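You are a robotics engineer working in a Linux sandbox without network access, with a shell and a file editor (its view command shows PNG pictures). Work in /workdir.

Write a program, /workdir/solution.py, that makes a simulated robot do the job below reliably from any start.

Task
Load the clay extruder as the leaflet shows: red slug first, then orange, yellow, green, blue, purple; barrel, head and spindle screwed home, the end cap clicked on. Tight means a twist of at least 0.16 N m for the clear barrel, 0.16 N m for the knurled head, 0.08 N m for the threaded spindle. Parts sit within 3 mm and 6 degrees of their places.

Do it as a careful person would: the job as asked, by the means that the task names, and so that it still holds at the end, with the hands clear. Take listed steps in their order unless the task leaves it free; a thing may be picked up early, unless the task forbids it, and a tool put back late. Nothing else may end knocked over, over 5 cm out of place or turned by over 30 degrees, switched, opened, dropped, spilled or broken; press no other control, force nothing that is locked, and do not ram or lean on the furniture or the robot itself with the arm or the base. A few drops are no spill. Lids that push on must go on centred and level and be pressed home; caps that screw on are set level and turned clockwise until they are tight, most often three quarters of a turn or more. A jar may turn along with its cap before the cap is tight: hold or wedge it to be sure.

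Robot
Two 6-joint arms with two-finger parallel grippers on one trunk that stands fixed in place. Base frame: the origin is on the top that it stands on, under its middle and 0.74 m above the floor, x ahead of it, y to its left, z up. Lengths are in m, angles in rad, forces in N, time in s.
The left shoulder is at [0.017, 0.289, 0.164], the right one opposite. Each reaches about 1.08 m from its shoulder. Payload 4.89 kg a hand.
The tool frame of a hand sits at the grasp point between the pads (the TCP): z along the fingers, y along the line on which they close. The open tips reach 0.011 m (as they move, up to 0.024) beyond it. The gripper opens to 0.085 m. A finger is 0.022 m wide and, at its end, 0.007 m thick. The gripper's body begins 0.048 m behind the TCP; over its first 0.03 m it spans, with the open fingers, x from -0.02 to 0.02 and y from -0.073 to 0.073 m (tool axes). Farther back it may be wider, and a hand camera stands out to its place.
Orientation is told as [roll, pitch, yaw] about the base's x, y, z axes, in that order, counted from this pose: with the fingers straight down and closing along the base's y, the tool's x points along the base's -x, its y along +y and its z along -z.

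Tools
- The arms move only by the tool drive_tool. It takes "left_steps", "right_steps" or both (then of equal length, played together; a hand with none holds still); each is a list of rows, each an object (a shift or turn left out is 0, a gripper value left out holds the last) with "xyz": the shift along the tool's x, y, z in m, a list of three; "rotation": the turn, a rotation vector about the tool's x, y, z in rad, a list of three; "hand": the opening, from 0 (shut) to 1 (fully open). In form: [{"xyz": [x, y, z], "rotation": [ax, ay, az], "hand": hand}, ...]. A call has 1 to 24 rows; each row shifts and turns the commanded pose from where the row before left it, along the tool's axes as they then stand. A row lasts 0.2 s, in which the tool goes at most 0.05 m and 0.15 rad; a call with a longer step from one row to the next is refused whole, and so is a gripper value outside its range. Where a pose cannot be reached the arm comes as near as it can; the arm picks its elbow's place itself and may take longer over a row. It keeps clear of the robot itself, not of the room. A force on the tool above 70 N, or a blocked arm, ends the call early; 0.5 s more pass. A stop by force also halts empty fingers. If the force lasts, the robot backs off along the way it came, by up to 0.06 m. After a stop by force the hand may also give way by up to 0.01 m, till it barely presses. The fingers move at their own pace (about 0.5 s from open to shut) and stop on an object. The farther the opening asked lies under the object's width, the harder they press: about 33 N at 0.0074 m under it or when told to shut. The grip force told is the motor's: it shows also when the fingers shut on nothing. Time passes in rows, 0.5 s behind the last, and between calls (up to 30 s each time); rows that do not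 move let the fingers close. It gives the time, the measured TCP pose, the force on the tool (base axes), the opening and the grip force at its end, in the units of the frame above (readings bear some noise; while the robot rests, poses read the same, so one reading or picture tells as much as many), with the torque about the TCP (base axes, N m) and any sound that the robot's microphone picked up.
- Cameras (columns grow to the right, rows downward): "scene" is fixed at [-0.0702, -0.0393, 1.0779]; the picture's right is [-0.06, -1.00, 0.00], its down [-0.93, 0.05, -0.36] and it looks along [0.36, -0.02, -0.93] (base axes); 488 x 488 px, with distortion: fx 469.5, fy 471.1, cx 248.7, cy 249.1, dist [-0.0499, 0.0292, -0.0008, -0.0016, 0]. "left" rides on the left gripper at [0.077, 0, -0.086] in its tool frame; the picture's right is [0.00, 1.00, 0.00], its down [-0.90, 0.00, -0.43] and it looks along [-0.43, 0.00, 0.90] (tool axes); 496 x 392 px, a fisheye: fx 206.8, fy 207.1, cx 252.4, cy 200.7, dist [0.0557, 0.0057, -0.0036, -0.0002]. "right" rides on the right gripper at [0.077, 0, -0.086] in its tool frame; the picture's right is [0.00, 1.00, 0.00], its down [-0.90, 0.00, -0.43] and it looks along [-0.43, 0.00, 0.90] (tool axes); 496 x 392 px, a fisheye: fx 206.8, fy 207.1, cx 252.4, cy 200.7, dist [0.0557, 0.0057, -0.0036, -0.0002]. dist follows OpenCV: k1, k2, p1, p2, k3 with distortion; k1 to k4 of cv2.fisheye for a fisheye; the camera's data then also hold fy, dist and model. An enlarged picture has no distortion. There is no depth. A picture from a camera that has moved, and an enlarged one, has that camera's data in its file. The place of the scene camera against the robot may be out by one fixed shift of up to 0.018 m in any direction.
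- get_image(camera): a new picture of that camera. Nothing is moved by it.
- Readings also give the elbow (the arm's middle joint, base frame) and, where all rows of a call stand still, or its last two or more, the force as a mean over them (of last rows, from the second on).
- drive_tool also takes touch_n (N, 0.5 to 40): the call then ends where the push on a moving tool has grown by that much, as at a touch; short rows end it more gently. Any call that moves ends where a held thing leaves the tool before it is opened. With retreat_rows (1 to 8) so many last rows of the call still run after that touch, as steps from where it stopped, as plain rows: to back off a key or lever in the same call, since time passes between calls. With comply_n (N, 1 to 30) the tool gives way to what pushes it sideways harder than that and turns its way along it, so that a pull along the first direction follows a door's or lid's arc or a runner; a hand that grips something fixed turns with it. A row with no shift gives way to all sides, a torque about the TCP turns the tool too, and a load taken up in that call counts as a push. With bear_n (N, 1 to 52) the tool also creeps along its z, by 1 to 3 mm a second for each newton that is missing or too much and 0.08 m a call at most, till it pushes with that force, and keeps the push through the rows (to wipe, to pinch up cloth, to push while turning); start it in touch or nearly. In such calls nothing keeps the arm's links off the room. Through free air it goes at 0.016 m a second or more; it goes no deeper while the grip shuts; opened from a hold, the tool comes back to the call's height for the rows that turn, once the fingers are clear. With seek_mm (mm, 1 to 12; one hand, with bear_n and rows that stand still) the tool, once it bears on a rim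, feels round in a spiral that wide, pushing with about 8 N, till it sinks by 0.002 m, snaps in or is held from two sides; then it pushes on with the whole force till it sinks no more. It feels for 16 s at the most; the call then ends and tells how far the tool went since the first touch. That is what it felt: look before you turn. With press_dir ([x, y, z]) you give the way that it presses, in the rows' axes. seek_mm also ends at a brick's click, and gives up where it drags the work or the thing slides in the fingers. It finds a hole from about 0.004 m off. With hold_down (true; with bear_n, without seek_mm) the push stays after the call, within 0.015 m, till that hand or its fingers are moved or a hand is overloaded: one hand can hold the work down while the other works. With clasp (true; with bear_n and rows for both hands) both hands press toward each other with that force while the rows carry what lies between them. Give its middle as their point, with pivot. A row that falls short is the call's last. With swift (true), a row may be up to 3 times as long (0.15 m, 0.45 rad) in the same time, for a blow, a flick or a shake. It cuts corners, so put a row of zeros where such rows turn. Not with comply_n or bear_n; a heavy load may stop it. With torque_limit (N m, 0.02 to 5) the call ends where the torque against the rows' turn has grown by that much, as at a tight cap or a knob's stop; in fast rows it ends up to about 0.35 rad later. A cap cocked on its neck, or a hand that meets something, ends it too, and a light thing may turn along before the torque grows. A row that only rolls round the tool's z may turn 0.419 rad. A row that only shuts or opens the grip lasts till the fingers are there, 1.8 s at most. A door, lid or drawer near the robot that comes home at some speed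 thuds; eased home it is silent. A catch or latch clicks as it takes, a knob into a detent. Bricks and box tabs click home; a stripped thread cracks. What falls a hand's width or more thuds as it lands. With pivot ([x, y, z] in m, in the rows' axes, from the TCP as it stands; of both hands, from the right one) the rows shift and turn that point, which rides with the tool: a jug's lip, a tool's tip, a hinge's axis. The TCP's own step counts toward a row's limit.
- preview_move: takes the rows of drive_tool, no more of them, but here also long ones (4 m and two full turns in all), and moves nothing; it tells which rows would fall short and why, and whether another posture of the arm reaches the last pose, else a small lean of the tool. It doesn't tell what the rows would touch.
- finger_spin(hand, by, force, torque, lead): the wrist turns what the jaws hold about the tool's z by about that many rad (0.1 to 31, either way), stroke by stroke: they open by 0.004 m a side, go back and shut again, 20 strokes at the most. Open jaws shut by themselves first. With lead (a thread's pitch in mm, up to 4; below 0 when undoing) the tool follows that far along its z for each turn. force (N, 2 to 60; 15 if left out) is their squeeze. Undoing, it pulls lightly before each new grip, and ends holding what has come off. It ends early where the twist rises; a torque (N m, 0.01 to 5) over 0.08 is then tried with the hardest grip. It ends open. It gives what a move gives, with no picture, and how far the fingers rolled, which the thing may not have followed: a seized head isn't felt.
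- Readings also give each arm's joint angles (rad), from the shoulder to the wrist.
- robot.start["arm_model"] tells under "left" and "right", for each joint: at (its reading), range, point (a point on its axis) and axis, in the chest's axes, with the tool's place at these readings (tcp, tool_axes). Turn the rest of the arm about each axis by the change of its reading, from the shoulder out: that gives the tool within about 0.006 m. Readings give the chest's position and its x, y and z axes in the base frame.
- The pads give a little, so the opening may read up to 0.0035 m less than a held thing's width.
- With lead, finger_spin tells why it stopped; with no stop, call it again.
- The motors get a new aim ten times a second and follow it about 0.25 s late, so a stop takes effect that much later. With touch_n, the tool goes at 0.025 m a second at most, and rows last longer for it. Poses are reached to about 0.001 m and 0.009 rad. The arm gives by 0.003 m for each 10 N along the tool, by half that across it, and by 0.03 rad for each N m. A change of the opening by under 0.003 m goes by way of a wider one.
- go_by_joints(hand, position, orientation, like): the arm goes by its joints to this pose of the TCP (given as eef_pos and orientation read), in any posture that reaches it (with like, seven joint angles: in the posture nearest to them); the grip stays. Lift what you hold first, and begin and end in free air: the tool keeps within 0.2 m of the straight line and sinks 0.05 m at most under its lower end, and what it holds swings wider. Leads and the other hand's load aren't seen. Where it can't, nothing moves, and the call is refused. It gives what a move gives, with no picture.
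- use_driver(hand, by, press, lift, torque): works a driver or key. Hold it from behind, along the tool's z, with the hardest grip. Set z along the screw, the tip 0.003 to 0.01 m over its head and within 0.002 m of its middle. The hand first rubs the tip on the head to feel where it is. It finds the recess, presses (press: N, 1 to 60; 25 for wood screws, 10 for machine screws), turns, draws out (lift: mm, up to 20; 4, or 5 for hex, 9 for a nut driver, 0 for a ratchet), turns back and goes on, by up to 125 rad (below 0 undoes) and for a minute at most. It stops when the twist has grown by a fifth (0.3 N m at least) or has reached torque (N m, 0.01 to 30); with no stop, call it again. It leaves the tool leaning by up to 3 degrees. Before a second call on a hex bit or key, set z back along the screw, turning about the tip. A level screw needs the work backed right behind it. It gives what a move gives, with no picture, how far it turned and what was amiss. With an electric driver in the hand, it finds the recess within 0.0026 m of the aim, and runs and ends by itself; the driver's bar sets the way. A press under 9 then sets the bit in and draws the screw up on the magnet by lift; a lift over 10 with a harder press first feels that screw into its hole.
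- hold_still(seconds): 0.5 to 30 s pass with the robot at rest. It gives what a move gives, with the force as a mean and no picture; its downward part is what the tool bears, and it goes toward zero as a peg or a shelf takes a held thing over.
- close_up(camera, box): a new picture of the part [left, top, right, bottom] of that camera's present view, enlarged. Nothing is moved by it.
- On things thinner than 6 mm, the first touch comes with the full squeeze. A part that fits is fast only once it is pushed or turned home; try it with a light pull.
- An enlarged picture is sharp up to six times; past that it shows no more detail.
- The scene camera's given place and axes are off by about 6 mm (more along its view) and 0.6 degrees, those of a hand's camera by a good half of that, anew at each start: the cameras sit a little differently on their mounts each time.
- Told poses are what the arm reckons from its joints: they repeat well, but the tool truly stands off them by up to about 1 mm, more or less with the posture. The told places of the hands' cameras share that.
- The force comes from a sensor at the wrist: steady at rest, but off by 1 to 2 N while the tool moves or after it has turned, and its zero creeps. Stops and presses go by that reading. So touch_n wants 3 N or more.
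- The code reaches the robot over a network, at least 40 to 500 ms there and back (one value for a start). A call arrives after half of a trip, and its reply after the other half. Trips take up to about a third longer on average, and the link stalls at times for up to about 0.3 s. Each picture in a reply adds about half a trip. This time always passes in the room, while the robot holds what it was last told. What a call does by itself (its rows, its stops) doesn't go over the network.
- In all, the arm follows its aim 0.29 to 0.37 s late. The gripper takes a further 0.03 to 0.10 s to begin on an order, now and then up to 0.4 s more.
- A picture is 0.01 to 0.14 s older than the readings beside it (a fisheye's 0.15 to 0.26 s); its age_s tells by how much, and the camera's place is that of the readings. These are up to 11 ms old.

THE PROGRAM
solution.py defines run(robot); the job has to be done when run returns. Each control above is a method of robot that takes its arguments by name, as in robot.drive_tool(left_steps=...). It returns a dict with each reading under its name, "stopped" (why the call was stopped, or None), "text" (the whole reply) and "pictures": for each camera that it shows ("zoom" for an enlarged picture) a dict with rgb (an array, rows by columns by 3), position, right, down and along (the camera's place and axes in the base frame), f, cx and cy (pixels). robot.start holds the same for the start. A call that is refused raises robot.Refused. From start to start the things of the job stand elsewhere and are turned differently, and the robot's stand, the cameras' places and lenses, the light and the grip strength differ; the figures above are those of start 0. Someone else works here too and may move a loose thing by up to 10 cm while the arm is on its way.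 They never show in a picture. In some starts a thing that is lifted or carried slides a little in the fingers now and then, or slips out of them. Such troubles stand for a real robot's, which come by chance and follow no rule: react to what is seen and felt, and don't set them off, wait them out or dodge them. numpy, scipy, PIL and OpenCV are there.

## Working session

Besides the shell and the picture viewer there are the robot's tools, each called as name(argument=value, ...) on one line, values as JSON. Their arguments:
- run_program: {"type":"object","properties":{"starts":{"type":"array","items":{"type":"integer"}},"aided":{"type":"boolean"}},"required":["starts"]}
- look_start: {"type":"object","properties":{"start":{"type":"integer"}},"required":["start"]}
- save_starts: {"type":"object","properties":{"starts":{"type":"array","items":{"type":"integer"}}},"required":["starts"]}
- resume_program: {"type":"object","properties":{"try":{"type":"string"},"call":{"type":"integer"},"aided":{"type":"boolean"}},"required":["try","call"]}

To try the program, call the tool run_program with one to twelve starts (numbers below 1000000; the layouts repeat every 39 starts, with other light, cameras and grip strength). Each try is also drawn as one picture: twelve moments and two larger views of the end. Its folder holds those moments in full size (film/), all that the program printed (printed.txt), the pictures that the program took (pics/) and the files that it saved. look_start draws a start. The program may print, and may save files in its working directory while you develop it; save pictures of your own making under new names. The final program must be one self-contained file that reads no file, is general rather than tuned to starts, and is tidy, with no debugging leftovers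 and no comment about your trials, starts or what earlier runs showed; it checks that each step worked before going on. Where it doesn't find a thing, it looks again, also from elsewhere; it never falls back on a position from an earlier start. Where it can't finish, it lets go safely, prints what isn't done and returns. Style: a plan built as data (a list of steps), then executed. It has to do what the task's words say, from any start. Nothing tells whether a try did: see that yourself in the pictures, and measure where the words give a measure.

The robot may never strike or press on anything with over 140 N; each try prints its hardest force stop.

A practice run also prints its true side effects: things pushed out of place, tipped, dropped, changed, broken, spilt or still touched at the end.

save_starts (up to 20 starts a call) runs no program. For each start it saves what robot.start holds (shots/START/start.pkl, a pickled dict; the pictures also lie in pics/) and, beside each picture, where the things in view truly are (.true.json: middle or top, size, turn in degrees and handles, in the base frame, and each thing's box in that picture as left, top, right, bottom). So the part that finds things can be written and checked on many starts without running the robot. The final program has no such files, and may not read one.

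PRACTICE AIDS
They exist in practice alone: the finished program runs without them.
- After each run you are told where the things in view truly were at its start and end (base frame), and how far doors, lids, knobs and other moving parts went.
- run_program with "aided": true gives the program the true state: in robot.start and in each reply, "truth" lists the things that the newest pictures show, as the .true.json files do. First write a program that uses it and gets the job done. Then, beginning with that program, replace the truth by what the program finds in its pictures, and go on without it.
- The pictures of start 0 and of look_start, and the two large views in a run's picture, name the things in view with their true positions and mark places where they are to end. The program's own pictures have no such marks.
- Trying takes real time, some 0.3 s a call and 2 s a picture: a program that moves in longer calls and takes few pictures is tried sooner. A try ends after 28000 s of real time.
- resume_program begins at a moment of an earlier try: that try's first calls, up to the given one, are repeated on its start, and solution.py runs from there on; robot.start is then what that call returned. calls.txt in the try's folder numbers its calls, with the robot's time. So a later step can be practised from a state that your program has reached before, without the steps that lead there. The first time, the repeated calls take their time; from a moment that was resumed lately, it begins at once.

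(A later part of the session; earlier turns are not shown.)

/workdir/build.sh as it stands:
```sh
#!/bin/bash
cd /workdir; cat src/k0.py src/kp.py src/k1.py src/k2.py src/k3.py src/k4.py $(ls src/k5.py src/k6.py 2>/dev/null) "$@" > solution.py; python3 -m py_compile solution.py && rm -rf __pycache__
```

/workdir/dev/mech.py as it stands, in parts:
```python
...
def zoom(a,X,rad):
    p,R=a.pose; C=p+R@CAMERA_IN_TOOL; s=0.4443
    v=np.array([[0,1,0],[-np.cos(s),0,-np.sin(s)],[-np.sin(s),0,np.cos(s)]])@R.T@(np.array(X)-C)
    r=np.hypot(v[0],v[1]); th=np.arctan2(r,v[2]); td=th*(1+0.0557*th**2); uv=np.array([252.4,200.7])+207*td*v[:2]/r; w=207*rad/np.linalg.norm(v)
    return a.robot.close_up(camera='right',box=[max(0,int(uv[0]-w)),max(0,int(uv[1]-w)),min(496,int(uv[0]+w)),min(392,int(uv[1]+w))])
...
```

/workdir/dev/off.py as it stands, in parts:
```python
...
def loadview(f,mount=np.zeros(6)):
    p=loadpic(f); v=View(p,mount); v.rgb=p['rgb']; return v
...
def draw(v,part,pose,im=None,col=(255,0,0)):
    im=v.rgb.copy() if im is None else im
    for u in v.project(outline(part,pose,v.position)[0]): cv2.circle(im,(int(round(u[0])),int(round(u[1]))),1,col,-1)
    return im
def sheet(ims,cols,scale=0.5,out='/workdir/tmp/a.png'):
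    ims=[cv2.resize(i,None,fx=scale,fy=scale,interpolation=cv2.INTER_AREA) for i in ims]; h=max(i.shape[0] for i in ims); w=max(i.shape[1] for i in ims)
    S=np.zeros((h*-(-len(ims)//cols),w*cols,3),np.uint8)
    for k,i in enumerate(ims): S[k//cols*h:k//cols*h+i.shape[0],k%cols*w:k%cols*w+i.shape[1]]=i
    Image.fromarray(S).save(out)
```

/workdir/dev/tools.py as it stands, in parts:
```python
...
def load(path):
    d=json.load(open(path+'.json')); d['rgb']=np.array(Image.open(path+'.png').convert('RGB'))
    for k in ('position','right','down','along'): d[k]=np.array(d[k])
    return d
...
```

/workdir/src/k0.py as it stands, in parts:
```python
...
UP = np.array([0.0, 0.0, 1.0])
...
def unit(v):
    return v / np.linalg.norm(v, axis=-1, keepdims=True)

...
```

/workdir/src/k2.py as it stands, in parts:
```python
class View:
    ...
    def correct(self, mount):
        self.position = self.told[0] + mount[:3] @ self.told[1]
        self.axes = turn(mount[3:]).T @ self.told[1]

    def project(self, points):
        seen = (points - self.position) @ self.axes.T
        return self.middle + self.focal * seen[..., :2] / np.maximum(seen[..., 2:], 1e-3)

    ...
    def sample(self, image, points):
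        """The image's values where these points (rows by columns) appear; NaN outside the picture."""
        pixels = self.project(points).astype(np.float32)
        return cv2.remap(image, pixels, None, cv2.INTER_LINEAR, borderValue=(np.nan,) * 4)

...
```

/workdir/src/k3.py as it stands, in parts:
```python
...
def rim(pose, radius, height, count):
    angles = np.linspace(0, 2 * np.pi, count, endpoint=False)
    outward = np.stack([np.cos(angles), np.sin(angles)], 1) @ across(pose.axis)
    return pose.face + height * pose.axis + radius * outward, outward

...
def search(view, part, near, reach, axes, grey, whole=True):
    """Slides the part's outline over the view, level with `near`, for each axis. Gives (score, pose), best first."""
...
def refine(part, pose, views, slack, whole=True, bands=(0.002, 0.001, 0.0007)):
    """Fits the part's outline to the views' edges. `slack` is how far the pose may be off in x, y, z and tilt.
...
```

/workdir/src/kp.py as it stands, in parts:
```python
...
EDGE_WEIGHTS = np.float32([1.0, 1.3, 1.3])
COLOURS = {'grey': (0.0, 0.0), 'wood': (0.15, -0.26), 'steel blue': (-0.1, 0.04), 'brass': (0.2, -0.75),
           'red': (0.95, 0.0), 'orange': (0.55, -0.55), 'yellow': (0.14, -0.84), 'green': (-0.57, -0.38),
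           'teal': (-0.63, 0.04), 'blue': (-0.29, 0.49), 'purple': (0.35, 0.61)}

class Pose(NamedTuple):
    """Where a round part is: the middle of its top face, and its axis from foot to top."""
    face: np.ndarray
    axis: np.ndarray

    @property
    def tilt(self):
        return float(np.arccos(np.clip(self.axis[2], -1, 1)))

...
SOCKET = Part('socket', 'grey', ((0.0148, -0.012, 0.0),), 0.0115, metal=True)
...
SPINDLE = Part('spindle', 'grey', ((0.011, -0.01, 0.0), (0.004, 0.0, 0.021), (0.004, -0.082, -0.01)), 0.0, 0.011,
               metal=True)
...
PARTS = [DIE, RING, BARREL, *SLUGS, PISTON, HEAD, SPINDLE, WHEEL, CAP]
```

run_program(starts=[1,3,7,12,15,19,22,21], aided=true)

```text
start 1: the program ran to its end; ended at 162 s after 91 calls; force stops 0; side effects: none; picture: runs/023_start1/film.png
truly, at the start (base frame, m): brass die middle [0.364, 0.114, 0.006], turned 26.0 degrees; seal ring middle [0.377, -0.01, 0.004], turned 129.0 degrees; red clay slug middle [0.152, -0.298, 0.009], turned 87.0 degrees; orange clay slug middle [0.253, -0.436, 0.006], turned 64.0 degrees; yellow clay slug middle [0.125, -0.152, 0.006], turned 129.0 degrees; green clay slug middle [0.518, -0.289, 0.006], turned 54.0 degrees; blue clay slug middle [0.145, -0.089, 0.006], turned -102.0 degrees; purple clay slug middle [0.396, -0.076, 0.006], turned 83.0 degrees; white piston middle [0.377, 0.228, 0.008], turned 106.0 degrees; hand wheel middle [0.422, -0.172, 0.006], turned -80.0 degrees; clear barrel middle [0.034, -0.129, 0.056], turned -43.0 degrees; knurled head middle [0.202, 0.084, 0.011], turned 71.0 degrees; threaded spindle middle [0.331, -0.24, 0.058], turned -105.0 degrees; teal end cap middle [0.081, 0.098, 0.008], turned -154.0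 degrees; extruder leaflet middle [0.572, -0.043, 0.133], turned -91.0 degrees; drilled pine block middle [0.331, -0.24, 0.018], turned -105.0 degrees
truly, at the end (base frame, m): brass die middle [0.364, 0.114, 0.006], turned 26.0 degrees; seal ring middle [0.377, -0.01, 0.004], turned 129.0 degrees; red clay slug middle [0.152, -0.298, 0.009], turned 87.0 degrees; orange clay slug middle [0.253, -0.436, 0.006], turned 64.0 degrees; yellow clay slug middle [0.125, -0.152, 0.006], turned 129.0 degrees; green clay slug middle [0.518, -0.289, 0.006], turned 54.0 degrees; blue clay slug middle [0.145, -0.089, 0.006], turned -102.0 degrees; purple clay slug middle [0.396, -0.076, 0.006], turned 83.0 degrees; white piston middle [0.377, 0.228, 0.008], turned 106.0 degrees; hand wheel middle [0.422, -0.172, 0.006], turned -80.0 degrees; clear barrel middle [0.034, -0.129, 0.056], turned -43.0 degrees; knurled head middle [0.202, 0.084, 0.011], turned 71.0 degrees; threaded spindle middle [0.331, -0.24, 0.058], turned -105.0 degrees; teal end cap middle [0.081, 0.098, 0.008], turned -154.0 degrees; gear cover middle [0.23, 0.38, 0.013], turned -90.0 degrees; thumb nut middle [0.195, 0.457, 0.009], turned 90.0 degrees

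start 3: the program ran to its end; ended at 133 s after 94 calls; force stops 0; side effects: none; picture: runs/023_start3/film.png
truly, at the start (base frame, m): brass die middle [0.154, 0.113, 0.006], turned 25.0 degrees; seal ring middle [0.301, 0.174, 0.004], turned 147.0 degrees; red clay slug middle [0.444, -0.099, 0.006], turned 53.0 degrees; orange clay slug middle [0.218, -0.115, 0.006], turned -144.0 degrees; yellow clay slug middle [0.326, -0.139, 0.014], turned -93.0 degrees; green clay slug middle [0.149, -0.266, 0.006], turned -64.0 degrees; blue clay slug middle [0.235, -0.009, 0.006], turned -74.0 degrees; purple clay slug middle [0.419, -0.363, 0.006], turned 93.0 degrees; white piston middle [0.324, 0.089, 0.008], turned 3.0 degrees; hand wheel middle [0.51, -0.255, 0.006], turned -104.0 degrees; clear barrel middle [0.296, 0.009, 0.056], turned -116.0 degrees; knurled head middle [0.181, 0.027, 0.011], turned -110.0 degrees; threaded spindle middle [0.395, -0.211, 0.058], turned -88.0 degrees; teal end cap middle [0.359, -0.001, 0.008], turned -43.0 degrees; extruder leaflet middle [0.592, 0.017, 0.133], turned -85.0 degrees; white glazed tile middle [0.28, -0.3, 0.003], turned -90.0 degrees
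truly, at the end (base frame, m): brass die middle [0.154, 0.113, 0.006], turned 25.0 degrees; seal ring middle [0.301, 0.174, 0.004], turned 147.0 degrees; red clay slug middle [0.444, -0.099, 0.006], turned 53.0 degrees; orange clay slug middle [0.218, -0.115, 0.006], turned -144.0 degrees; yellow clay slug middle [0.326, -0.139, 0.014], turned -93.0 degrees; green clay slug middle [0.149, -0.266, 0.006], turned -64.0 degrees; blue clay slug middle [0.235, -0.009, 0.006], turned -74.0 degrees; purple clay slug middle [0.419, -0.363, 0.006], turned 93.0 degrees; white piston middle [0.324, 0.089, 0.008], turned 3.0 degrees; hand wheel middle [0.51, -0.255, 0.006], turned -104.0 degrees; clear barrel middle [0.296, 0.009, 0.056], turned -116.0 degrees; knurled head middle [0.181, 0.027, 0.011], turned -110.0 degrees; threaded spindle middle [0.395, -0.211, 0.058], turned -88.0 degrees; teal end cap middle [0.359, -0.001, 0.008], turned -43.0 degrees; drilled pine block middle [0.395, -0.211, 0.018], turned -88.0 degrees; extruder leaflet middle [0.592, 0.017, 0.133], turned -85.0 degrees

start 7: the program ran to its end; ended at 165 s after 90 calls; force stops 0; side effects: none; picture: runs/023_start7/film.png
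truly, at the start (base frame, m): brass die middle [0.274, 0.267, 0.006], turned 80.0 degrees; seal ring middle [0.405, -0.061, 0.004], turned -31.0 degrees; red clay slug middle [0.348, -0.123, 0.006], turned 62.0 degrees; orange clay slug middle [0.213, -0.046, 0.01], turned -82.0 degrees; yellow clay slug middle [0.22, -0.412, 0.006], turned 88.0 degrees; green clay slug middle [0.129, -0.228, 0.006], turned 127.0 degrees; blue clay slug middle [0.347, 0.044, 0.006], turned 73.0 degrees; purple clay slug middle [0.281, -0.103, 0.014], turned -82.0 degrees; white piston middle [0.295, 0.044, 0.008], turned 135.0 degrees; hand wheel middle [0.359, -0.278, 0.006], turned 80.0 degrees; clear barrel middle [0.057, 0.189, 0.056], turned -57.0 degrees; knurled head middle [0.405, 0.217, 0.011], turned 116.0 degrees; threaded spindle middle [0.354, -0.184, 0.058], turned -83.0 degrees; teal end cap middle [0.335, 0.155, 0.008], turned -176.0 degrees; extruder leaflet middle [0.553, -0.033, 0.133], turned -87.0 degrees; drilled pine block middle [0.354, -0.184, 0.018], turned -83.0 degrees
truly, at the end (base frame, m): brass die middle [0.274, 0.267, 0.006], turned 80.0 degrees; seal ring middle [0.405, -0.061, 0.004], turned -31.0 degrees; red clay slug middle [0.348, -0.123, 0.006], turned 62.0 degrees; orange clay slug middle [0.213, -0.046, 0.01], turned -82.0 degrees; green clay slug middle [0.129, -0.228, 0.006], turned 127.0 degrees; blue clay slug middle [0.347, 0.044, 0.006], turned 73.0 degrees; purple clay slug middle [0.281, -0.103, 0.014], turned -82.0 degrees; white piston middle [0.295, 0.044, 0.008], turned 135.0 degrees; hand wheel middle [0.359, -0.278, 0.006], turned 80.0 degrees; clear barrel middle [0.057, 0.189, 0.056], turned -57.0 degrees; knurled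 head middle [0.405, 0.217, 0.011], turned 116.0 degrees; threaded spindle middle [0.354, -0.184, 0.058], turned -83.0 degrees; teal end cap middle [0.335, 0.155, 0.008], turned -176.0 degrees; gear cover middle [0.23, 0.38, 0.013], turned -90.0 degrees; extruder leaflet middle [0.553, -0.033, 0.133], turned -87.0 degrees; thumb nut middle [0.265, 0.457, 0.009], turned 90.0 degrees

start 12: the program ran to its end; ended at 129 s after 89 calls; force stops 0; side effects: none; picture: runs/023_start12/film.png
truly, at the start (base frame, m): brass die middle [0.103, 0.16, 0.006], turned 42.0 degrees; seal ring middle [0.393, -0.024, 0.004], turned 116.0 degrees; red clay slug middle [0.302, 0.101, 0.006], turned -134.0 degrees; orange clay slug middle [0.123, -0.065, 0.006], turned 31.0 degrees; yellow clay slug middle [0.016, -0.164, 0.006], turned -167.0 degrees; green clay slug middle [0.089, -0.128, 0.006], turned -154.0 degrees; blue clay slug middle [0.271, 0.018, 0.01], turned -113.0 degrees; purple clay slug middle [0.207, -0.049, 0.006], turned -152.0 degrees; white piston middle [0.202, 0.285, 0.008], turned 6.0 degrees; hand wheel middle [0.113, 0.013, 0.006], turned 176.0 degrees; clear barrel middle [0.377, -0.107, 0.056], turned -133.0 degrees; knurled head middle [0.253, 0.269, 0.011], turned -74.0 degrees; threaded spindle middle [0.347, -0.176, 0.058], turned -86.0 degrees; teal end cap middle [0.262, 0.193, 0.008], turned 116.0 degrees; extruder leaflet middle [0.564, -0.034, 0.133], turned -91.0 degrees; drilled pine block middle [0.347, -0.176, 0.018], turned -86.0 degrees
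truly, at the end (base frame, m): brass die middle [0.103, 0.16, 0.006], turned 42.0 degrees; seal ring middle [0.393, -0.024, 0.004], turned 116.0 degrees; red clay slug middle [0.302, 0.101, 0.006], turned -134.0 degrees; yellow clay slug middle [0.016, -0.164, 0.006], turned -167.0 degrees; blue clay slug middle [0.271, 0.018, 0.01], turned -113.0 degrees; purple clay slug middle [0.207, -0.049, 0.006], turned -152.0 degrees; white piston middle [0.202, 0.285, 0.008], turned 6.0 degrees; hand wheel middle [0.113, 0.013, 0.006], turned 176.0 degrees; clear barrel middle [0.377, -0.107, 0.056], turned -133.0 degrees; knurled head middle [0.253, 0.269, 0.011], turned -74.0 degrees; threaded spindle middle [0.347, -0.176, 0.058], turned -86.0 degrees; teal end cap middle [0.262, 0.193, 0.008], turned 116.0 degrees; gear cover middle [0.23, 0.38, 0.013], turned -90.0 degrees; thumb nut middle [0.265, 0.457, 0.009], turned 90.0 degrees; thumb nut middle [0.195, 0.457, 0.009], turned 90.0 degrees; brass gear middle [0.265, 0.52, 0.005], turned -90.0 degrees

start 15: the program ran to its end; ended at 145 s after 92 calls; force stops 0; side effects: none; picture: runs/023_start15/film.png
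truly, at the start (base frame, m): brass die middle [0.431, -0.087, 0.006], turned -97.0 degrees; seal ring middle [0.195, -0.129, 0.004], turned -131.0 degrees; red clay slug middle [0.105, 0.006, 0.006], turned 46.0 degrees; orange clay slug middle [0.389, 0.001, 0.006], turned -121.0 degrees; yellow clay slug middle [0.327, -0.334, 0.006], turned -129.0 degrees; green clay slug middle [0.132, -0.224, 0.01], turned 135.0 degrees; blue clay slug middle [0.296, -0.149, 0.006], turned 2.0 degrees; purple clay slug middle [0.283, 0.067, 0.006], turned 16.0 degrees; white piston middle [0.218, 0.102, 0.008], turned 112.0 degrees; hand wheel middle [0.377, -0.244, 0.006], turned 175.0 degrees; clear barrel middle [0.368, 0.304, 0.056], turned 11.0 degrees; knurled head middle [0.08, -0.115, 0.011], turned -41.0 degrees; threaded spindle middle [0.357, -0.144, 0.058], turned -59.0 degrees; teal end cap middle [0.436, -0.001, 0.008], turned 40.0 degrees; extruder leaflet middle [0.57, -0.062, 0.133], turned -90.0 degrees; drilled pine block middle [0.357, -0.144, 0.018], turned -59.0 degrees
truly, at the end (base frame, m): brass die middle [0.431, -0.087, 0.006], turned -97.0 degrees; seal ring middle [0.195, -0.129, 0.004], turned -131.0 degrees; red clay slug middle [0.105, 0.006, 0.006], turned 46.0 degrees; orange clay slug middle [0.389, 0.001, 0.006], turned -121.0 degrees; yellow clay slug middle [0.327, -0.334, 0.006], turned -129.0 degrees; green clay slug middle [0.132, -0.224, 0.01], turned 135.0 degrees; blue clay slug middle [0.296, -0.149, 0.006], turned 2.0 degrees; purple clay slug middle [0.283, 0.067, 0.006], turned 16.0 degrees; white piston middle [0.218, 0.102, 0.008], turned 112.0 degrees; hand wheel middle [0.377, -0.244, 0.006], turned 175.0 degrees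; clear barrel middle [0.368, 0.304, 0.056], turned 11.0 degrees; knurled head middle [0.08, -0.115, 0.011], turned -41.0 degrees; threaded spindle middle [0.357, -0.144, 0.058], turned -59.0 degrees; teal end cap middle [0.436, -0.001, 0.008], turned 40.0 degrees; extruder leaflet middle [0.57, -0.062, 0.133], turned -90.0 degrees; drilled pine block middle [0.357, -0.144, 0.018], turned -59.0 degrees

start 19: the program ran to its end; ended at 145 s after 88 calls; force stops 0; side effects: none; picture: runs/023_start19/film.png
truly, at the start (base frame, m): brass die middle [0.257, -0.097, 0.006], turned -127.0 degrees; seal ring middle [0.185, 0.065, 0.004], turned -17.0 degrees; red clay slug middle [0.351, 0.059, 0.006], turned -89.0 degrees; orange clay slug middle [0.407, -0.048, 0.006], turned 106.0 degrees; yellow clay slug middle [0.169, -0.061, 0.006], turned -40.0 degrees; green clay slug middle [0.407, -0.371, 0.006], turned 125.0 degrees; blue clay slug middle [0.369, -0.035, 0.011], turned -7.0 degrees; purple clay slug middle [0.252, -0.165, 0.006], turned -10.0 degrees; white piston middle [0.404, 0.047, 0.008], turned 36.0 degrees; hand wheel middle [0.319, -0.485, 0.006], turned -82.0 degrees; clear barrel middle [0.193, -0.133, 0.056], turned 125.0 degrees; knurled head middle [0.254, 0.122, 0.011], turned 149.0 degrees; threaded spindle middle [0.391, -0.184, 0.058], turned -52.0 degrees; teal end cap middle [0.246, -0.02, 0.008], turned 26.0 degrees; extruder leaflet middle [0.591, -0.15, 0.133], turned -88.0 degrees; drilled pine block middle [0.391, -0.184, 0.018], turned -52.0 degrees
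truly, at the end (base frame, m): brass die middle [0.257, -0.097, 0.006], turned -127.0 degrees; seal ring middle [0.185, 0.065, 0.004], turned -17.0 degrees; red clay slug middle [0.351, 0.059, 0.006], turned -89.0 degrees; orange clay slug middle [0.407, -0.048, 0.006], turned 106.0 degrees; yellow clay slug middle [0.169, -0.061, 0.006], turned -40.0 degrees; green clay slug middle [0.407, -0.371, 0.006], turned 125.0 degrees; blue clay slug middle [0.369, -0.035, 0.011], turned -7.0 degrees; purple clay slug middle [0.252, -0.165, 0.006], turned -10.0 degrees; white piston middle [0.404, 0.047, 0.008], turned 36.0 degrees; hand wheel middle [0.319, -0.485, 0.006], turned -82.0 degrees; clear barrel middle [0.193, -0.133, 0.056], turned 125.0 degrees; knurled head middle [0.254, 0.122, 0.011], turned 149.0 degrees; threaded spindle middle [0.391, -0.184, 0.058], turned -52.0 degrees; teal end cap middle [0.246, -0.02, 0.008], turned 26.0 degrees; drilled pine block middle [0.391, -0.184, 0.018], turned -52.0 degrees; white glazed tile middle [0.28, -0.3, 0.003], turned -90.0 degrees

start 22: the program ran to its end; ended at 136 s after 91 calls; force stops 0; side effects: none; picture: runs/023_start22/film.png
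truly, at the start (base frame, m): brass die middle [0.164, -0.329, 0.006], turned -39.0 degrees; seal ring middle [0.19, -0.228, 0.004], turned 18.0 degrees; red clay slug middle [0.232, -0.102, 0.006], turned 156.0 degrees; orange clay slug middle [0.271, -0.199, 0.014], turned -6.0 degrees; yellow clay slug middle [0.459, -0.276, 0.006], turned -120.0 degrees; green clay slug middle [0.235, -0.403, 0.012], turned 163.0 degrees; blue clay slug middle [0.153, -0.135, 0.006], turned 59.0 degrees; purple clay slug middle [0.409, -0.216, 0.006], turned 76.0 degrees; white piston middle [0.063, -0.102, 0.008], turned -47.0 degrees; hand wheel middle [0.363, -0.54, 0.006], turned 171.0 degrees; clear barrel middle [0.317, 0.016, 0.056], turned -161.0 degrees; knurled head middle [0.434, 0.051, 0.011], turned -30.0 degrees; threaded spindle middle [0.428, -0.354, 0.058], turned -81.0 degrees; teal end cap middle [0.172, 0.004, 0.008], turned 157.0 degrees; extruder leaflet middle [0.609, -0.191, 0.133], turned -88.0 degrees; drilled pine block middle [0.428, -0.354, 0.018], turned -81.0 degrees
truly, at the end (base frame, m): brass die middle [0.164, -0.329, 0.006], turned -39.0 degrees; seal ring middle [0.19, -0.228, 0.004], turned 18.0 degrees; red clay slug middle [0.232, -0.102, 0.006], turned 156.0 degrees; orange clay slug middle [0.271, -0.199, 0.014], turned -6.0 degrees; yellow clay slug middle [0.459, -0.276, 0.006], turned -120.0 degrees; green clay slug middle [0.235, -0.403, 0.012], turned 163.0 degrees; blue clay slug middle [0.153, -0.135, 0.006], turned 59.0 degrees; purple clay slug middle [0.409, -0.216, 0.006], turned 76.0 degrees; white piston middle [0.063, -0.102, 0.008], turned -47.0 degrees; hand wheel middle [0.363, -0.54, 0.006], turned 171.0 degrees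; clear barrel middle [0.317, 0.016, 0.056], turned -161.0 degrees; knurled head middle [0.434, 0.051, 0.011], turned -30.0 degrees; threaded spindle middle [0.428, -0.354, 0.058], turned -81.0 degrees; teal end cap middle [0.172, 0.004, 0.008], turned 157.0 degrees; gear cover middle [0.28, 0.23, 0.013], turned -90.0 degrees; thumb nut middle [0.245, 0.307, 0.009], turned 90.0 degrees

start 21: the program ran to its end; ended at 166 s after 90 calls; force stops 0; side effects: none; picture: runs/023_start21/film.png
truly, at the start (base frame, m): brass die middle [0.357, 0.053, 0.006], turned -143.0 degrees; seal ring middle [0.105, 0.245, 0.004], turned -127.0 degrees; red clay slug middle [0.213, -0.003, 0.01], turned -67.0 degrees; orange clay slug middle [0.098, -0.041, 0.006], turned 122.0 degrees; yellow clay slug middle [0.406, 0.06, 0.006], turned 58.0 degrees; green clay slug middle [0.41, -0.038, 0.006], turned 137.0 degrees; blue clay slug middle [0.098, -0.175, 0.006], turned 127.0 degrees; purple clay slug middle [0.358, -0.126, 0.006], turned 99.0 degrees; white piston middle [0.026, 0.111, 0.008], turned -50.0 degrees; hand wheel middle [0.332, -0.328, 0.006], turned 87.0 degrees; clear barrel middle [0.329, 0.332, 0.056], turned 39.0 degrees; knurled head middle [0.126, -0.116, 0.011], turned -70.0 degrees; threaded spindle middle [0.341, -0.228, 0.058], turned -79.0 degrees; teal end cap middle [0.094, 0.007, 0.008], turned 167.0 degrees; extruder leaflet middle [0.556, 0.023, 0.133], turned -89.0 degrees; drilled pine block middle [0.341, -0.228, 0.018], turned -79.0 degrees
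truly, at the end (base frame, m): brass die middle [0.357, 0.053, 0.006], turned -143.0 degrees; seal ring middle [0.105, 0.245, 0.004], turned -127.0 degrees; red clay slug middle [0.213, -0.003, 0.01], turned -67.0 degrees; orange clay slug middle [0.098, -0.041, 0.006], turned 122.0 degrees; yellow clay slug middle [0.406, 0.06, 0.006], turned 58.0 degrees; green clay slug middle [0.41, -0.038, 0.006], turned 137.0 degrees; blue clay slug middle [0.098, -0.175, 0.006], turned 127.0 degrees; purple clay slug middle [0.358, -0.126, 0.006], turned 99.0 degrees; white piston middle [0.026, 0.111, 0.008], turned -50.0 degrees; hand wheel middle [0.332, -0.328, 0.006], turned 87.0 degrees; clear barrel middle [0.329, 0.332, 0.056], turned 39.0 degrees; knurled head middle [0.126, -0.116, 0.011], turned -70.0 degrees; threaded spindle middle [0.341, -0.228, 0.058], turned -79.0 degrees; teal end cap middle [0.094, 0.007, 0.008], turned 167.0 degrees; gear cover middle [0.23, 0.38, 0.013], turned -90.0 degrees; thumb nut middle [0.195, 0.457, 0.009], turned 90.0 degrees
```

```bash
cd /workdir; cat > tmp/ev.py <<'EOF'
exec(open('/workdir/dev/off.py').read())
import sys
def dataset():
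    for f in sorted(glob.glob('/workdir/runs/*/data.json')):
        r=f[:-10]; d=json.load(open(f)); d['pics']=sorted(glob.glob(r+'/pics/*zoom.png')); d['n']=int(r.split('start')[1]); d['mount']=np.array(d['mount'])
        V=[loadview(f,d['mount']) for f in d['pics'][:6]]; d['V']=V
        d['grey']=np.median(np.concatenate([v.tones[::4,::4,1:].reshape(-1,2) for v in V]),0)-COLOURS['wood']
        yield d
BY={p.name:p for p in PARTS}
EOF
cat > tmp/c.py <<'EOF'
exec(open('tmp/ev.py').read())
tint={}
for d in dataset():
    print(d['n'],(d['mount']*1000).round(1),np.abs(d['log'][1][1]).max(),[x[0] for x in d['log'][0]],d['grey'],len(d['looks']))
    for name,k,P,t1,t2 in d['looks']:
        if t1['tilt']>5: continue
        p=BY[name]; r=(p.radius+p.bore)/2 if p.bore or p is SPINDLE else p.radius/2
        for j in (0,1):
            v=loadview(d['pics'][k+j],d['mount']); x=v.sample(v.tones,rim(Pose(np.array(P),UP),r,0,24)[0][None])[0]
            tint.setdefault(name,[]).append(np.r_[np.median(x[:,0])-np.median(v.tones[...,0]),np.median(x[:,1:],0)-d['grey']])
        tint.setdefault('wood',[]).append(np.r_[0,np.median(v.tones[...,1:],(0,1))-d['grey']])
for k,x in tint.items(): print(f'{k:12s}',*[np.percentile(np.array(x)[:,i],[0,50,100]).round(2) for i in range(3)])
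EOF
python3 tmp/c.py
```

```text
11 [ 2.3  6.2 -3.8  7.9 -0.5 -1.9] 0.2 [0.76, 0.87, 0.86] [-0.112 -0.049] 14
8 [-1.6  4.   4.2 11.  -2.2  7. ] 0.4 [0.67, 0.79, 0.82] [-0.103 -0.027] 14
1 [ -0.    0.8 -11.    2.    2.7  -0.8] 0.4 [0.66, 0.85, 0.85] [-0.097 -0.039] 14
12 [ 3.4  4.7 -3.2  2.9  6.9  3.3] 0.4 [0.6, 0.87, 0.81] [-0.128 -0.044] 14
15 [ 2.9  2.6  1.1 10.2  1.9  1.9] 0.4 [0.68, 0.83, 0.83] [-0.143  0.001] 14
19 [-3.8  2.2 -0.3 12.  -1.1  0.2] 0.3 [0.73, 0.88, 0.85] [ 0.01  -0.113] 14
21 [0.2 1.3 0.1 4.2 0.  2.2] 0.2 [0.65, 0.87, 0.84] [-0.136 -0.014] 14
22 [-1.7  3.2 -3.6  6.3  9.5  1.6] 0.4 [0.67, 0.87, 0.86] [-0.092 -0.017] 14
3 [-1.8  3.1 -0.7  3.8  1.4  5.7] 0.3 [0.75, 0.87, 0.82] [-0.097 -0.047] 14
7 [-1.4  0.9  3.   5.2  2.9 -3.2] 0.4 [0.65, 0.88, 0.86] [-0.092 -0.04 ] 14
die          [-0.37 -0.15  0.16] [0.18 0.22 0.24] [-0.91 -0.88 -0.84]
wood         [0. 0. 0.] [-0.13  0.16  0.18] [-0.31 -0.28  0.04]
seal ring    [-0.78 -0.66 -0.5 ] [-0.02  0.01  0.14] [-0.18  0.01  0.03]
barrel       [-0.07  0.23  0.64] [-0.03  0.01  0.09] [-0.15  0.    0.05]
orange slug  [-0.2  -0.06  0.05] [0.54 0.58 0.62] [-0.68 -0.55 -0.44]
yellow slug  [-0.    0.09  0.24] [0.14 0.15 0.16] [-1.21 -1.02 -0.86]
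green slug   [-0.46 -0.32 -0.24] [-0.61 -0.52 -0.44] [-0.38 -0.32 -0.27]
blue slug    [-0.67 -0.23 -0.08] [-0.36 -0.3  -0.23] [0.44 0.51 0.56]
purple slug  [-0.21 -0.11  0.01] [0.3  0.36 0.41] [0.57 0.63 0.68]
piston       [0.41 0.5  0.55] [-0.01  0.    0.01] [-0.02 -0.01  0.01]
head         [-0.01  0.41  0.56] [-0.02 -0.02  0.01] [-0.01  0.03  0.04]
spindle      [0.1  0.26 0.57] [-0.02 -0.    0.01] [-0.    0.01  0.04]
hand wheel   [-0.55 -0.47 -0.32] [-0.03 -0.01  0.01] [0.01 0.04 0.05]
end cap      [-0.37 -0.24 -0.15] [-0.84 -0.71 -0.65] [0.02 0.04 0.05]
red slug     [-0.36 -0.3  -0.23] [0.77 0.91 0.99] [-0.03 -0.02  0.01]
```

```bash
cd /workdir && ls src dev && python3 - <<'EOF'
s=open('src/kp.py').read()
a=s.index('COLOURS ='); b=s.index('class Pose')
s=s[:a]+'''COLOURS = {'grey': (0.0, 0.0), 'wood': (0.15, -0.26), 'brass': (0.22, -0.86), 'red': (0.9, -0.02),
           'orange': (0.58, -0.55), 'yellow': (0.15, -0.98), 'green': (-0.52, -0.32), 'teal': (-0.7, 0.04),
           'blue': (-0.3, 0.51), 'purple': (0.36, 0.63)}

'''+s[b:]
open('src/kp.py','w').write(s)
EOF
cat > tmp/c.py <<'EOF'
exec(open('tmp/ev.py').read())
E={}; Q={}; ims=[]
for d in dataset():
    for name,k,P,t1,t2 in d['looks']:
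        if t1['tilt']>5: continue
        p=BY[name]; P=np.array(P); V=[loadview(d['pics'][k+j],d['mount']) for j in (0,1)]
        near=np.r_[P[:2]+0.003,0.088 if p is SPINDLE else p.height]
        s,pose=search(V[0],p,near,0.02,[UP],d['grey'],whole=p.height<0.05)[0]
        s2,pose2=search(V[1],p,near,0.02,[UP],d['grey'],whole=p.height<0.05)[0]
        A=np.zeros((3,3)); b=np.zeros(3)
        for v,q in zip(V,(pose,pose2)):
            u=unit(q.face-v.position); M=np.eye(3)-np.outer(u,u); A+=M; b+=M@v.position
        pose=Pose(np.linalg.solve(A,b),UP)
        pose,fit=refine(p,pose,V,[0.003,0.003,0.005,0.05],whole=p.height<0.05)
        E.setdefault(name,[]).append(np.r_[(pose.face-P)*1000,np.degrees(pose.tilt)]); Q.setdefault(name,[]).append(np.r_[s,s2,fit.ravel()])
        if d['n']==12: ims+=[draw(v,p,pose)[90:410,90:410] for v in V]
for k,x in E.items():
    x=np.array(x); print(f'{k:12s} mean',x.mean(0).round(1),'sd',x.std(0).round(1),'max',np.abs(x).max(0).round(1),'minQ',np.nanmin(Q[k],0).round(2))
sheet(ims,7,0.75)
EOF
python3 tmp/c.py
```

```text
dev:
base0.py
e1.py
e10.py
e11.py
e12.py
e13.py
e2.py
e3.py
e4.py
e5.py
e6.py
e7.py
e8.py
e9.py
mech.py
mock.py
off.py
s1.py
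s2.py
spy.py
tools.py

src:
k0.py
k1.py
k2.py
k3.py
k4.py
kp.py
die          mean [ 0.4 -0.5  1.8  2.3] sd [1.1 1.2 1.8 1. ] max [1.7 2.5 5.  4. ] minQ [0.84 0.84 0.58 0.41  nan 0.82 0.9  0.34]
seal ring    mean [ 0.4 -0.6  2.2  1.1] sd [0.9 1.  0.7 0.3] max [1.6 2.5 3.4 1.5] minQ [0.85 0.75 0.82 0.42  nan 0.59 0.67 0.62]
barrel       mean [ 0.5 -0.4  1.8  1. ] sd [1.  0.9 0.4 0.5] max [1.6 1.6 2.5 1.7] minQ [0.72 0.76 0.52 0.6   nan 0.85 0.62  nan]
orange slug  mean [ 0.1 -0.4  0.6  1.3] sd [1.1 1.  2.  0.5] max [1.7 2.4 3.6 2.2] minQ [0.85 0.79 0.74  nan  nan 0.32  nan 0.34]
yellow slug  mean [ 0.3 -0.5  0.1  1.1] sd [1.2 0.9 1.9 0.6] max [2.2 1.9 4.5 2. ] minQ [0.95 0.88 0.18  nan  nan 0.46  nan 0.23]
green slug   mean [ 0.3 -0.3 -1.3  1.2] sd [1.  1.  2.6 0.8] max [1.4 1.8 4.3 2.3] minQ [0.89 0.75 0.48  nan  nan 0.75  nan 0.34]
blue slug    mean [ 0.2 -0.5  0.1  1. ] sd [1.3 0.7 1.8 0.8] max [2.2 1.9 3.6 2.4] minQ [0.92 0.78 0.97  nan  nan 0.59  nan 0.35]
purple slug  mean [ 0.2 -0.4  0.9  0.6] sd [1.1 1.  0.9 0.3] max [1.9 2.3 2.4 1.2] minQ [0.92 0.84 0.97  nan  nan 0.92  nan 0.39]
piston       mean [ 0.2 -0.4  0.6  2.9] sd [1.  1.2 1.3 1.7] max [1.6 2.5 2.5 6.1] minQ [0.93 0.77 0.94  nan 0.09 0.33  nan 0.33]
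head         mean [ 0.5 -0.7  1.9  0.7] sd [1.  0.9 0.9 0.4] max [1.7 2.  3.8 1.5] minQ [0.9  0.77 0.27 0.14  nan 0.89 0.95 0.04]
spindle      mean [ 1.  -0.3  0.9  1. ] sd [1.2 0.8 0.9 0.4] max [2.5 1.6 2.1 1.7] minQ [0.79 0.66 0.58  nan  nan 0.66  nan  nan]
hand wheel   mean [ 0.3 -0.5  1.8  1.6] sd [1.2 1.  1.  0.3] max [2.4 2.  3.8 2. ] minQ [0.85 0.85 0.82 0.22  nan 0.4  0.35 0.16]
end cap      mean [ 0.5 -0.4 -1.   1.1] sd [1.  1.3 1.6 0.4] max [2.2 2.5 3.9 1.9] minQ [0.88 0.72 0.96  nan  nan 0.34  nan 0.37]
red slug     mean [ 0.6 -0.6  0.7  1.2] sd [0.7 1.2 2.4 0.8] max [1.8 1.9 4.3 2.7] minQ [0.91 0.81 0.97  nan  nan 0.37  nan 0.33]
```

View /workdir/tmp/a.png

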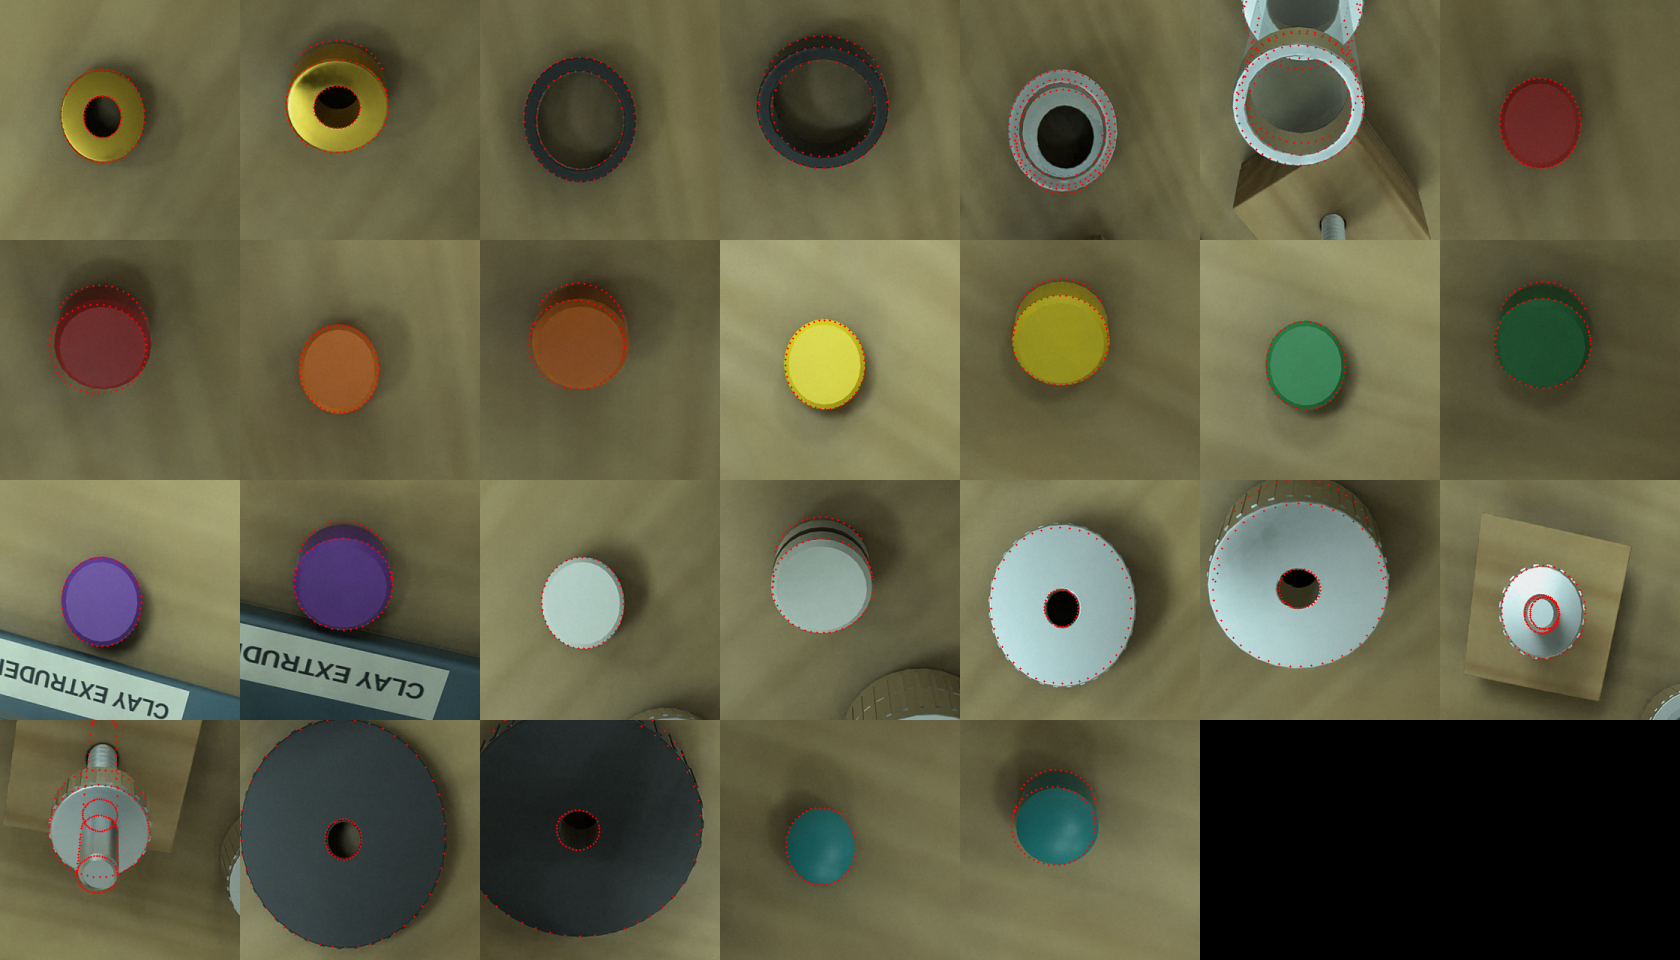

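```bash
cd /workdir && cat > tmp/c.py <<'EOF'
exec(open('tmp/ev.py').read())
out={}
for d in dataset():
    obs=[]
    for name,k,P,t1,t2 in d['looks']:
        if t1['tilt']>5 or name not in ('die','seal ring','barrel','head','hand wheel'): continue
        p=BY[name]; P=np.array(P)
        for j in (0,1):
            v=loadview(d['pics'][k+j],d['mount'])
            s,pose=search(v,p,P,0.01,[UP],d['grey'],whole=False)[0]
            pose,fit=refine(p,pose,[v],[0.003,0.003,0.005,0.001],whole=False)
            obs.append((v,v.project(pose.face),P,j,name,pose))
    S=np.array(d['socket']); so=[]
    for k in range(6,12):
        v=loadview(d['pics'][k],d['mount']); s,pose=search(v,SOCKET,S,0.01,[UP],d['grey'],whole=False)[0]
        pose,fit=refine(SOCKET,pose,[v],[0.003,0.003,0.005,0.001],whole=False); so.append((v,v.project(pose.face)))
    sp=np.r_[np.repeat([0.003,0.006],3),0.002,0.002,0.01,0.01,0.01]
    def f(x):
        x=x*sp; r=[]
        for v,px,P,*_ in obs: v.correct(x[:6]); Q=P+np.r_[x[6:8],0]; r.append((v.project(Q)-px)/v.focal*np.linalg.norm(Q-v.position)/0.0005)
        for v,px in so: v.correct(x[:6]); Q=S+x[8:]; r.append((v.project(Q)-px)/v.focal*np.linalg.norm(Q-v.position)/0.00025)
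        return np.r_[np.ravel(r),x/sp]
    R=least_squares(f,np.zeros(11)); x=R.x*sp*1000
    print(d['n'],'mount',x[:6].round(1),'was',(d['mount']*1000).round(1),'off',x[6:8].round(1),'sock',x[8:].round(1),'rms',(R.fun[:2*len(obs)].std()*0.5).round(2),(R.fun[2*len(obs):-11].std()*0.25).round(2))
EOF
python3 tmp/c.py; python3 - <<'EOF'
import json,glob
for r in sorted(glob.glob('/workdir/runs/02[23]*'))[:3]:
    d=json.load(open(sorted(glob.glob(r+'/pics/*right.json'))[0])); print({k:d[k] for k in ('f','fy','cx','cy','dist')})
EOF
```

```text
11 mount [ 2.4  4.4 -2.4  3.7 -1.  -1.5] was [ 2.3  6.2 -3.8  7.9 -0.5 -1.9] off [-1.2 -0.9] sock [ 0.1 -0.1 -1.3] rms 0.29 0.09
8 mount [-1.5  1.8  5.8  5.8 -3.   6.1] was [-1.6  4.   4.2 11.  -2.2  7. ] off [ 0. -2.] sock [ 0.1 -0.1 -1.8] rms 0.47 0.1
1 mount [ 0.2 -0.7 -9.8 -1.1  2.  -1.5] was [ -0.    0.8 -11.    2.    2.7  -0.8] off [ 1.  -1.2] sock [ 0.1 -0.1 -1.3] rms 0.31 0.12
12 mount [ 3.5  2.5 -1.6 -2.6  6.1  3.1] was [ 3.4  4.7 -3.2  2.9  6.9  3.3] off [0.1 1.6] sock [ 0.1 -0.  -1.8] rms 0.61 0.08
15 mount [3.1 1.2 2.1 6.9 1.1 0.5] was [ 2.9  2.6  1.1 10.2  1.9  1.9] off [ 0.1 -0.7] sock [ 0.1 -0.1 -1.1] rms 0.36 0.12
19 mount [-3.9  0.7  0.7  8.6 -1.3  1.8] was [-3.8  2.2 -0.3 12.  -1.1  0.2] off [ 1.5 -0.1] sock [ 0.1 -0.  -1.3] rms 0.18 0.08
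21 mount [ 0.1  0.6  0.6  2.3 -0.   3.5] was [0.2 1.3 0.1 4.2 0.  2.2] off [-1.4  0.1] sock [ 0.   0.  -0.7] rms 0.15 0.1
22 mount [-1.6  1.6 -2.3  2.5  9.1  0.9] was [-1.7  3.2 -3.6  6.3  9.5  1.6] off [ 0.7 -1.2] sock [ 0. -0. -1.] rms 0.28 0.23
3 mount [-1.6  1.5  0.6  0.   0.8  5.1] was [-1.8  3.1 -0.7  3.8  1.4  5.7] off [1.5 0.2] sock [ 0.1 -0.  -1.5] rms 0.41 0.08
7 mount [-1.4 -0.3  3.9  2.3  2.9 -3.5] was [-1.4  0.9  3.   5.2  2.9 -3.2] off [ 1.1 -0.9] sock [ 0.  -0.  -1.1] rms 0.41 0.08
{'f': 206.8, 'fy': 207.1, 'cx': 252.4, 'cy': 200.7, 'dist': [0.0557, 0.0057, -0.0036, -0.0002]}
{'f': 206.8, 'fy': 207.1, 'cx': 252.4, 'cy': 200.7, 'dist': [0.0557, 0.0057, -0.0036, -0.0002]}
{'f': 206.8, 'fy': 207.1, 'cx': 252.4, 'cy': 200.7, 'dist': [0.0557, 0.0057, -0.0036, -0.0002]}
```

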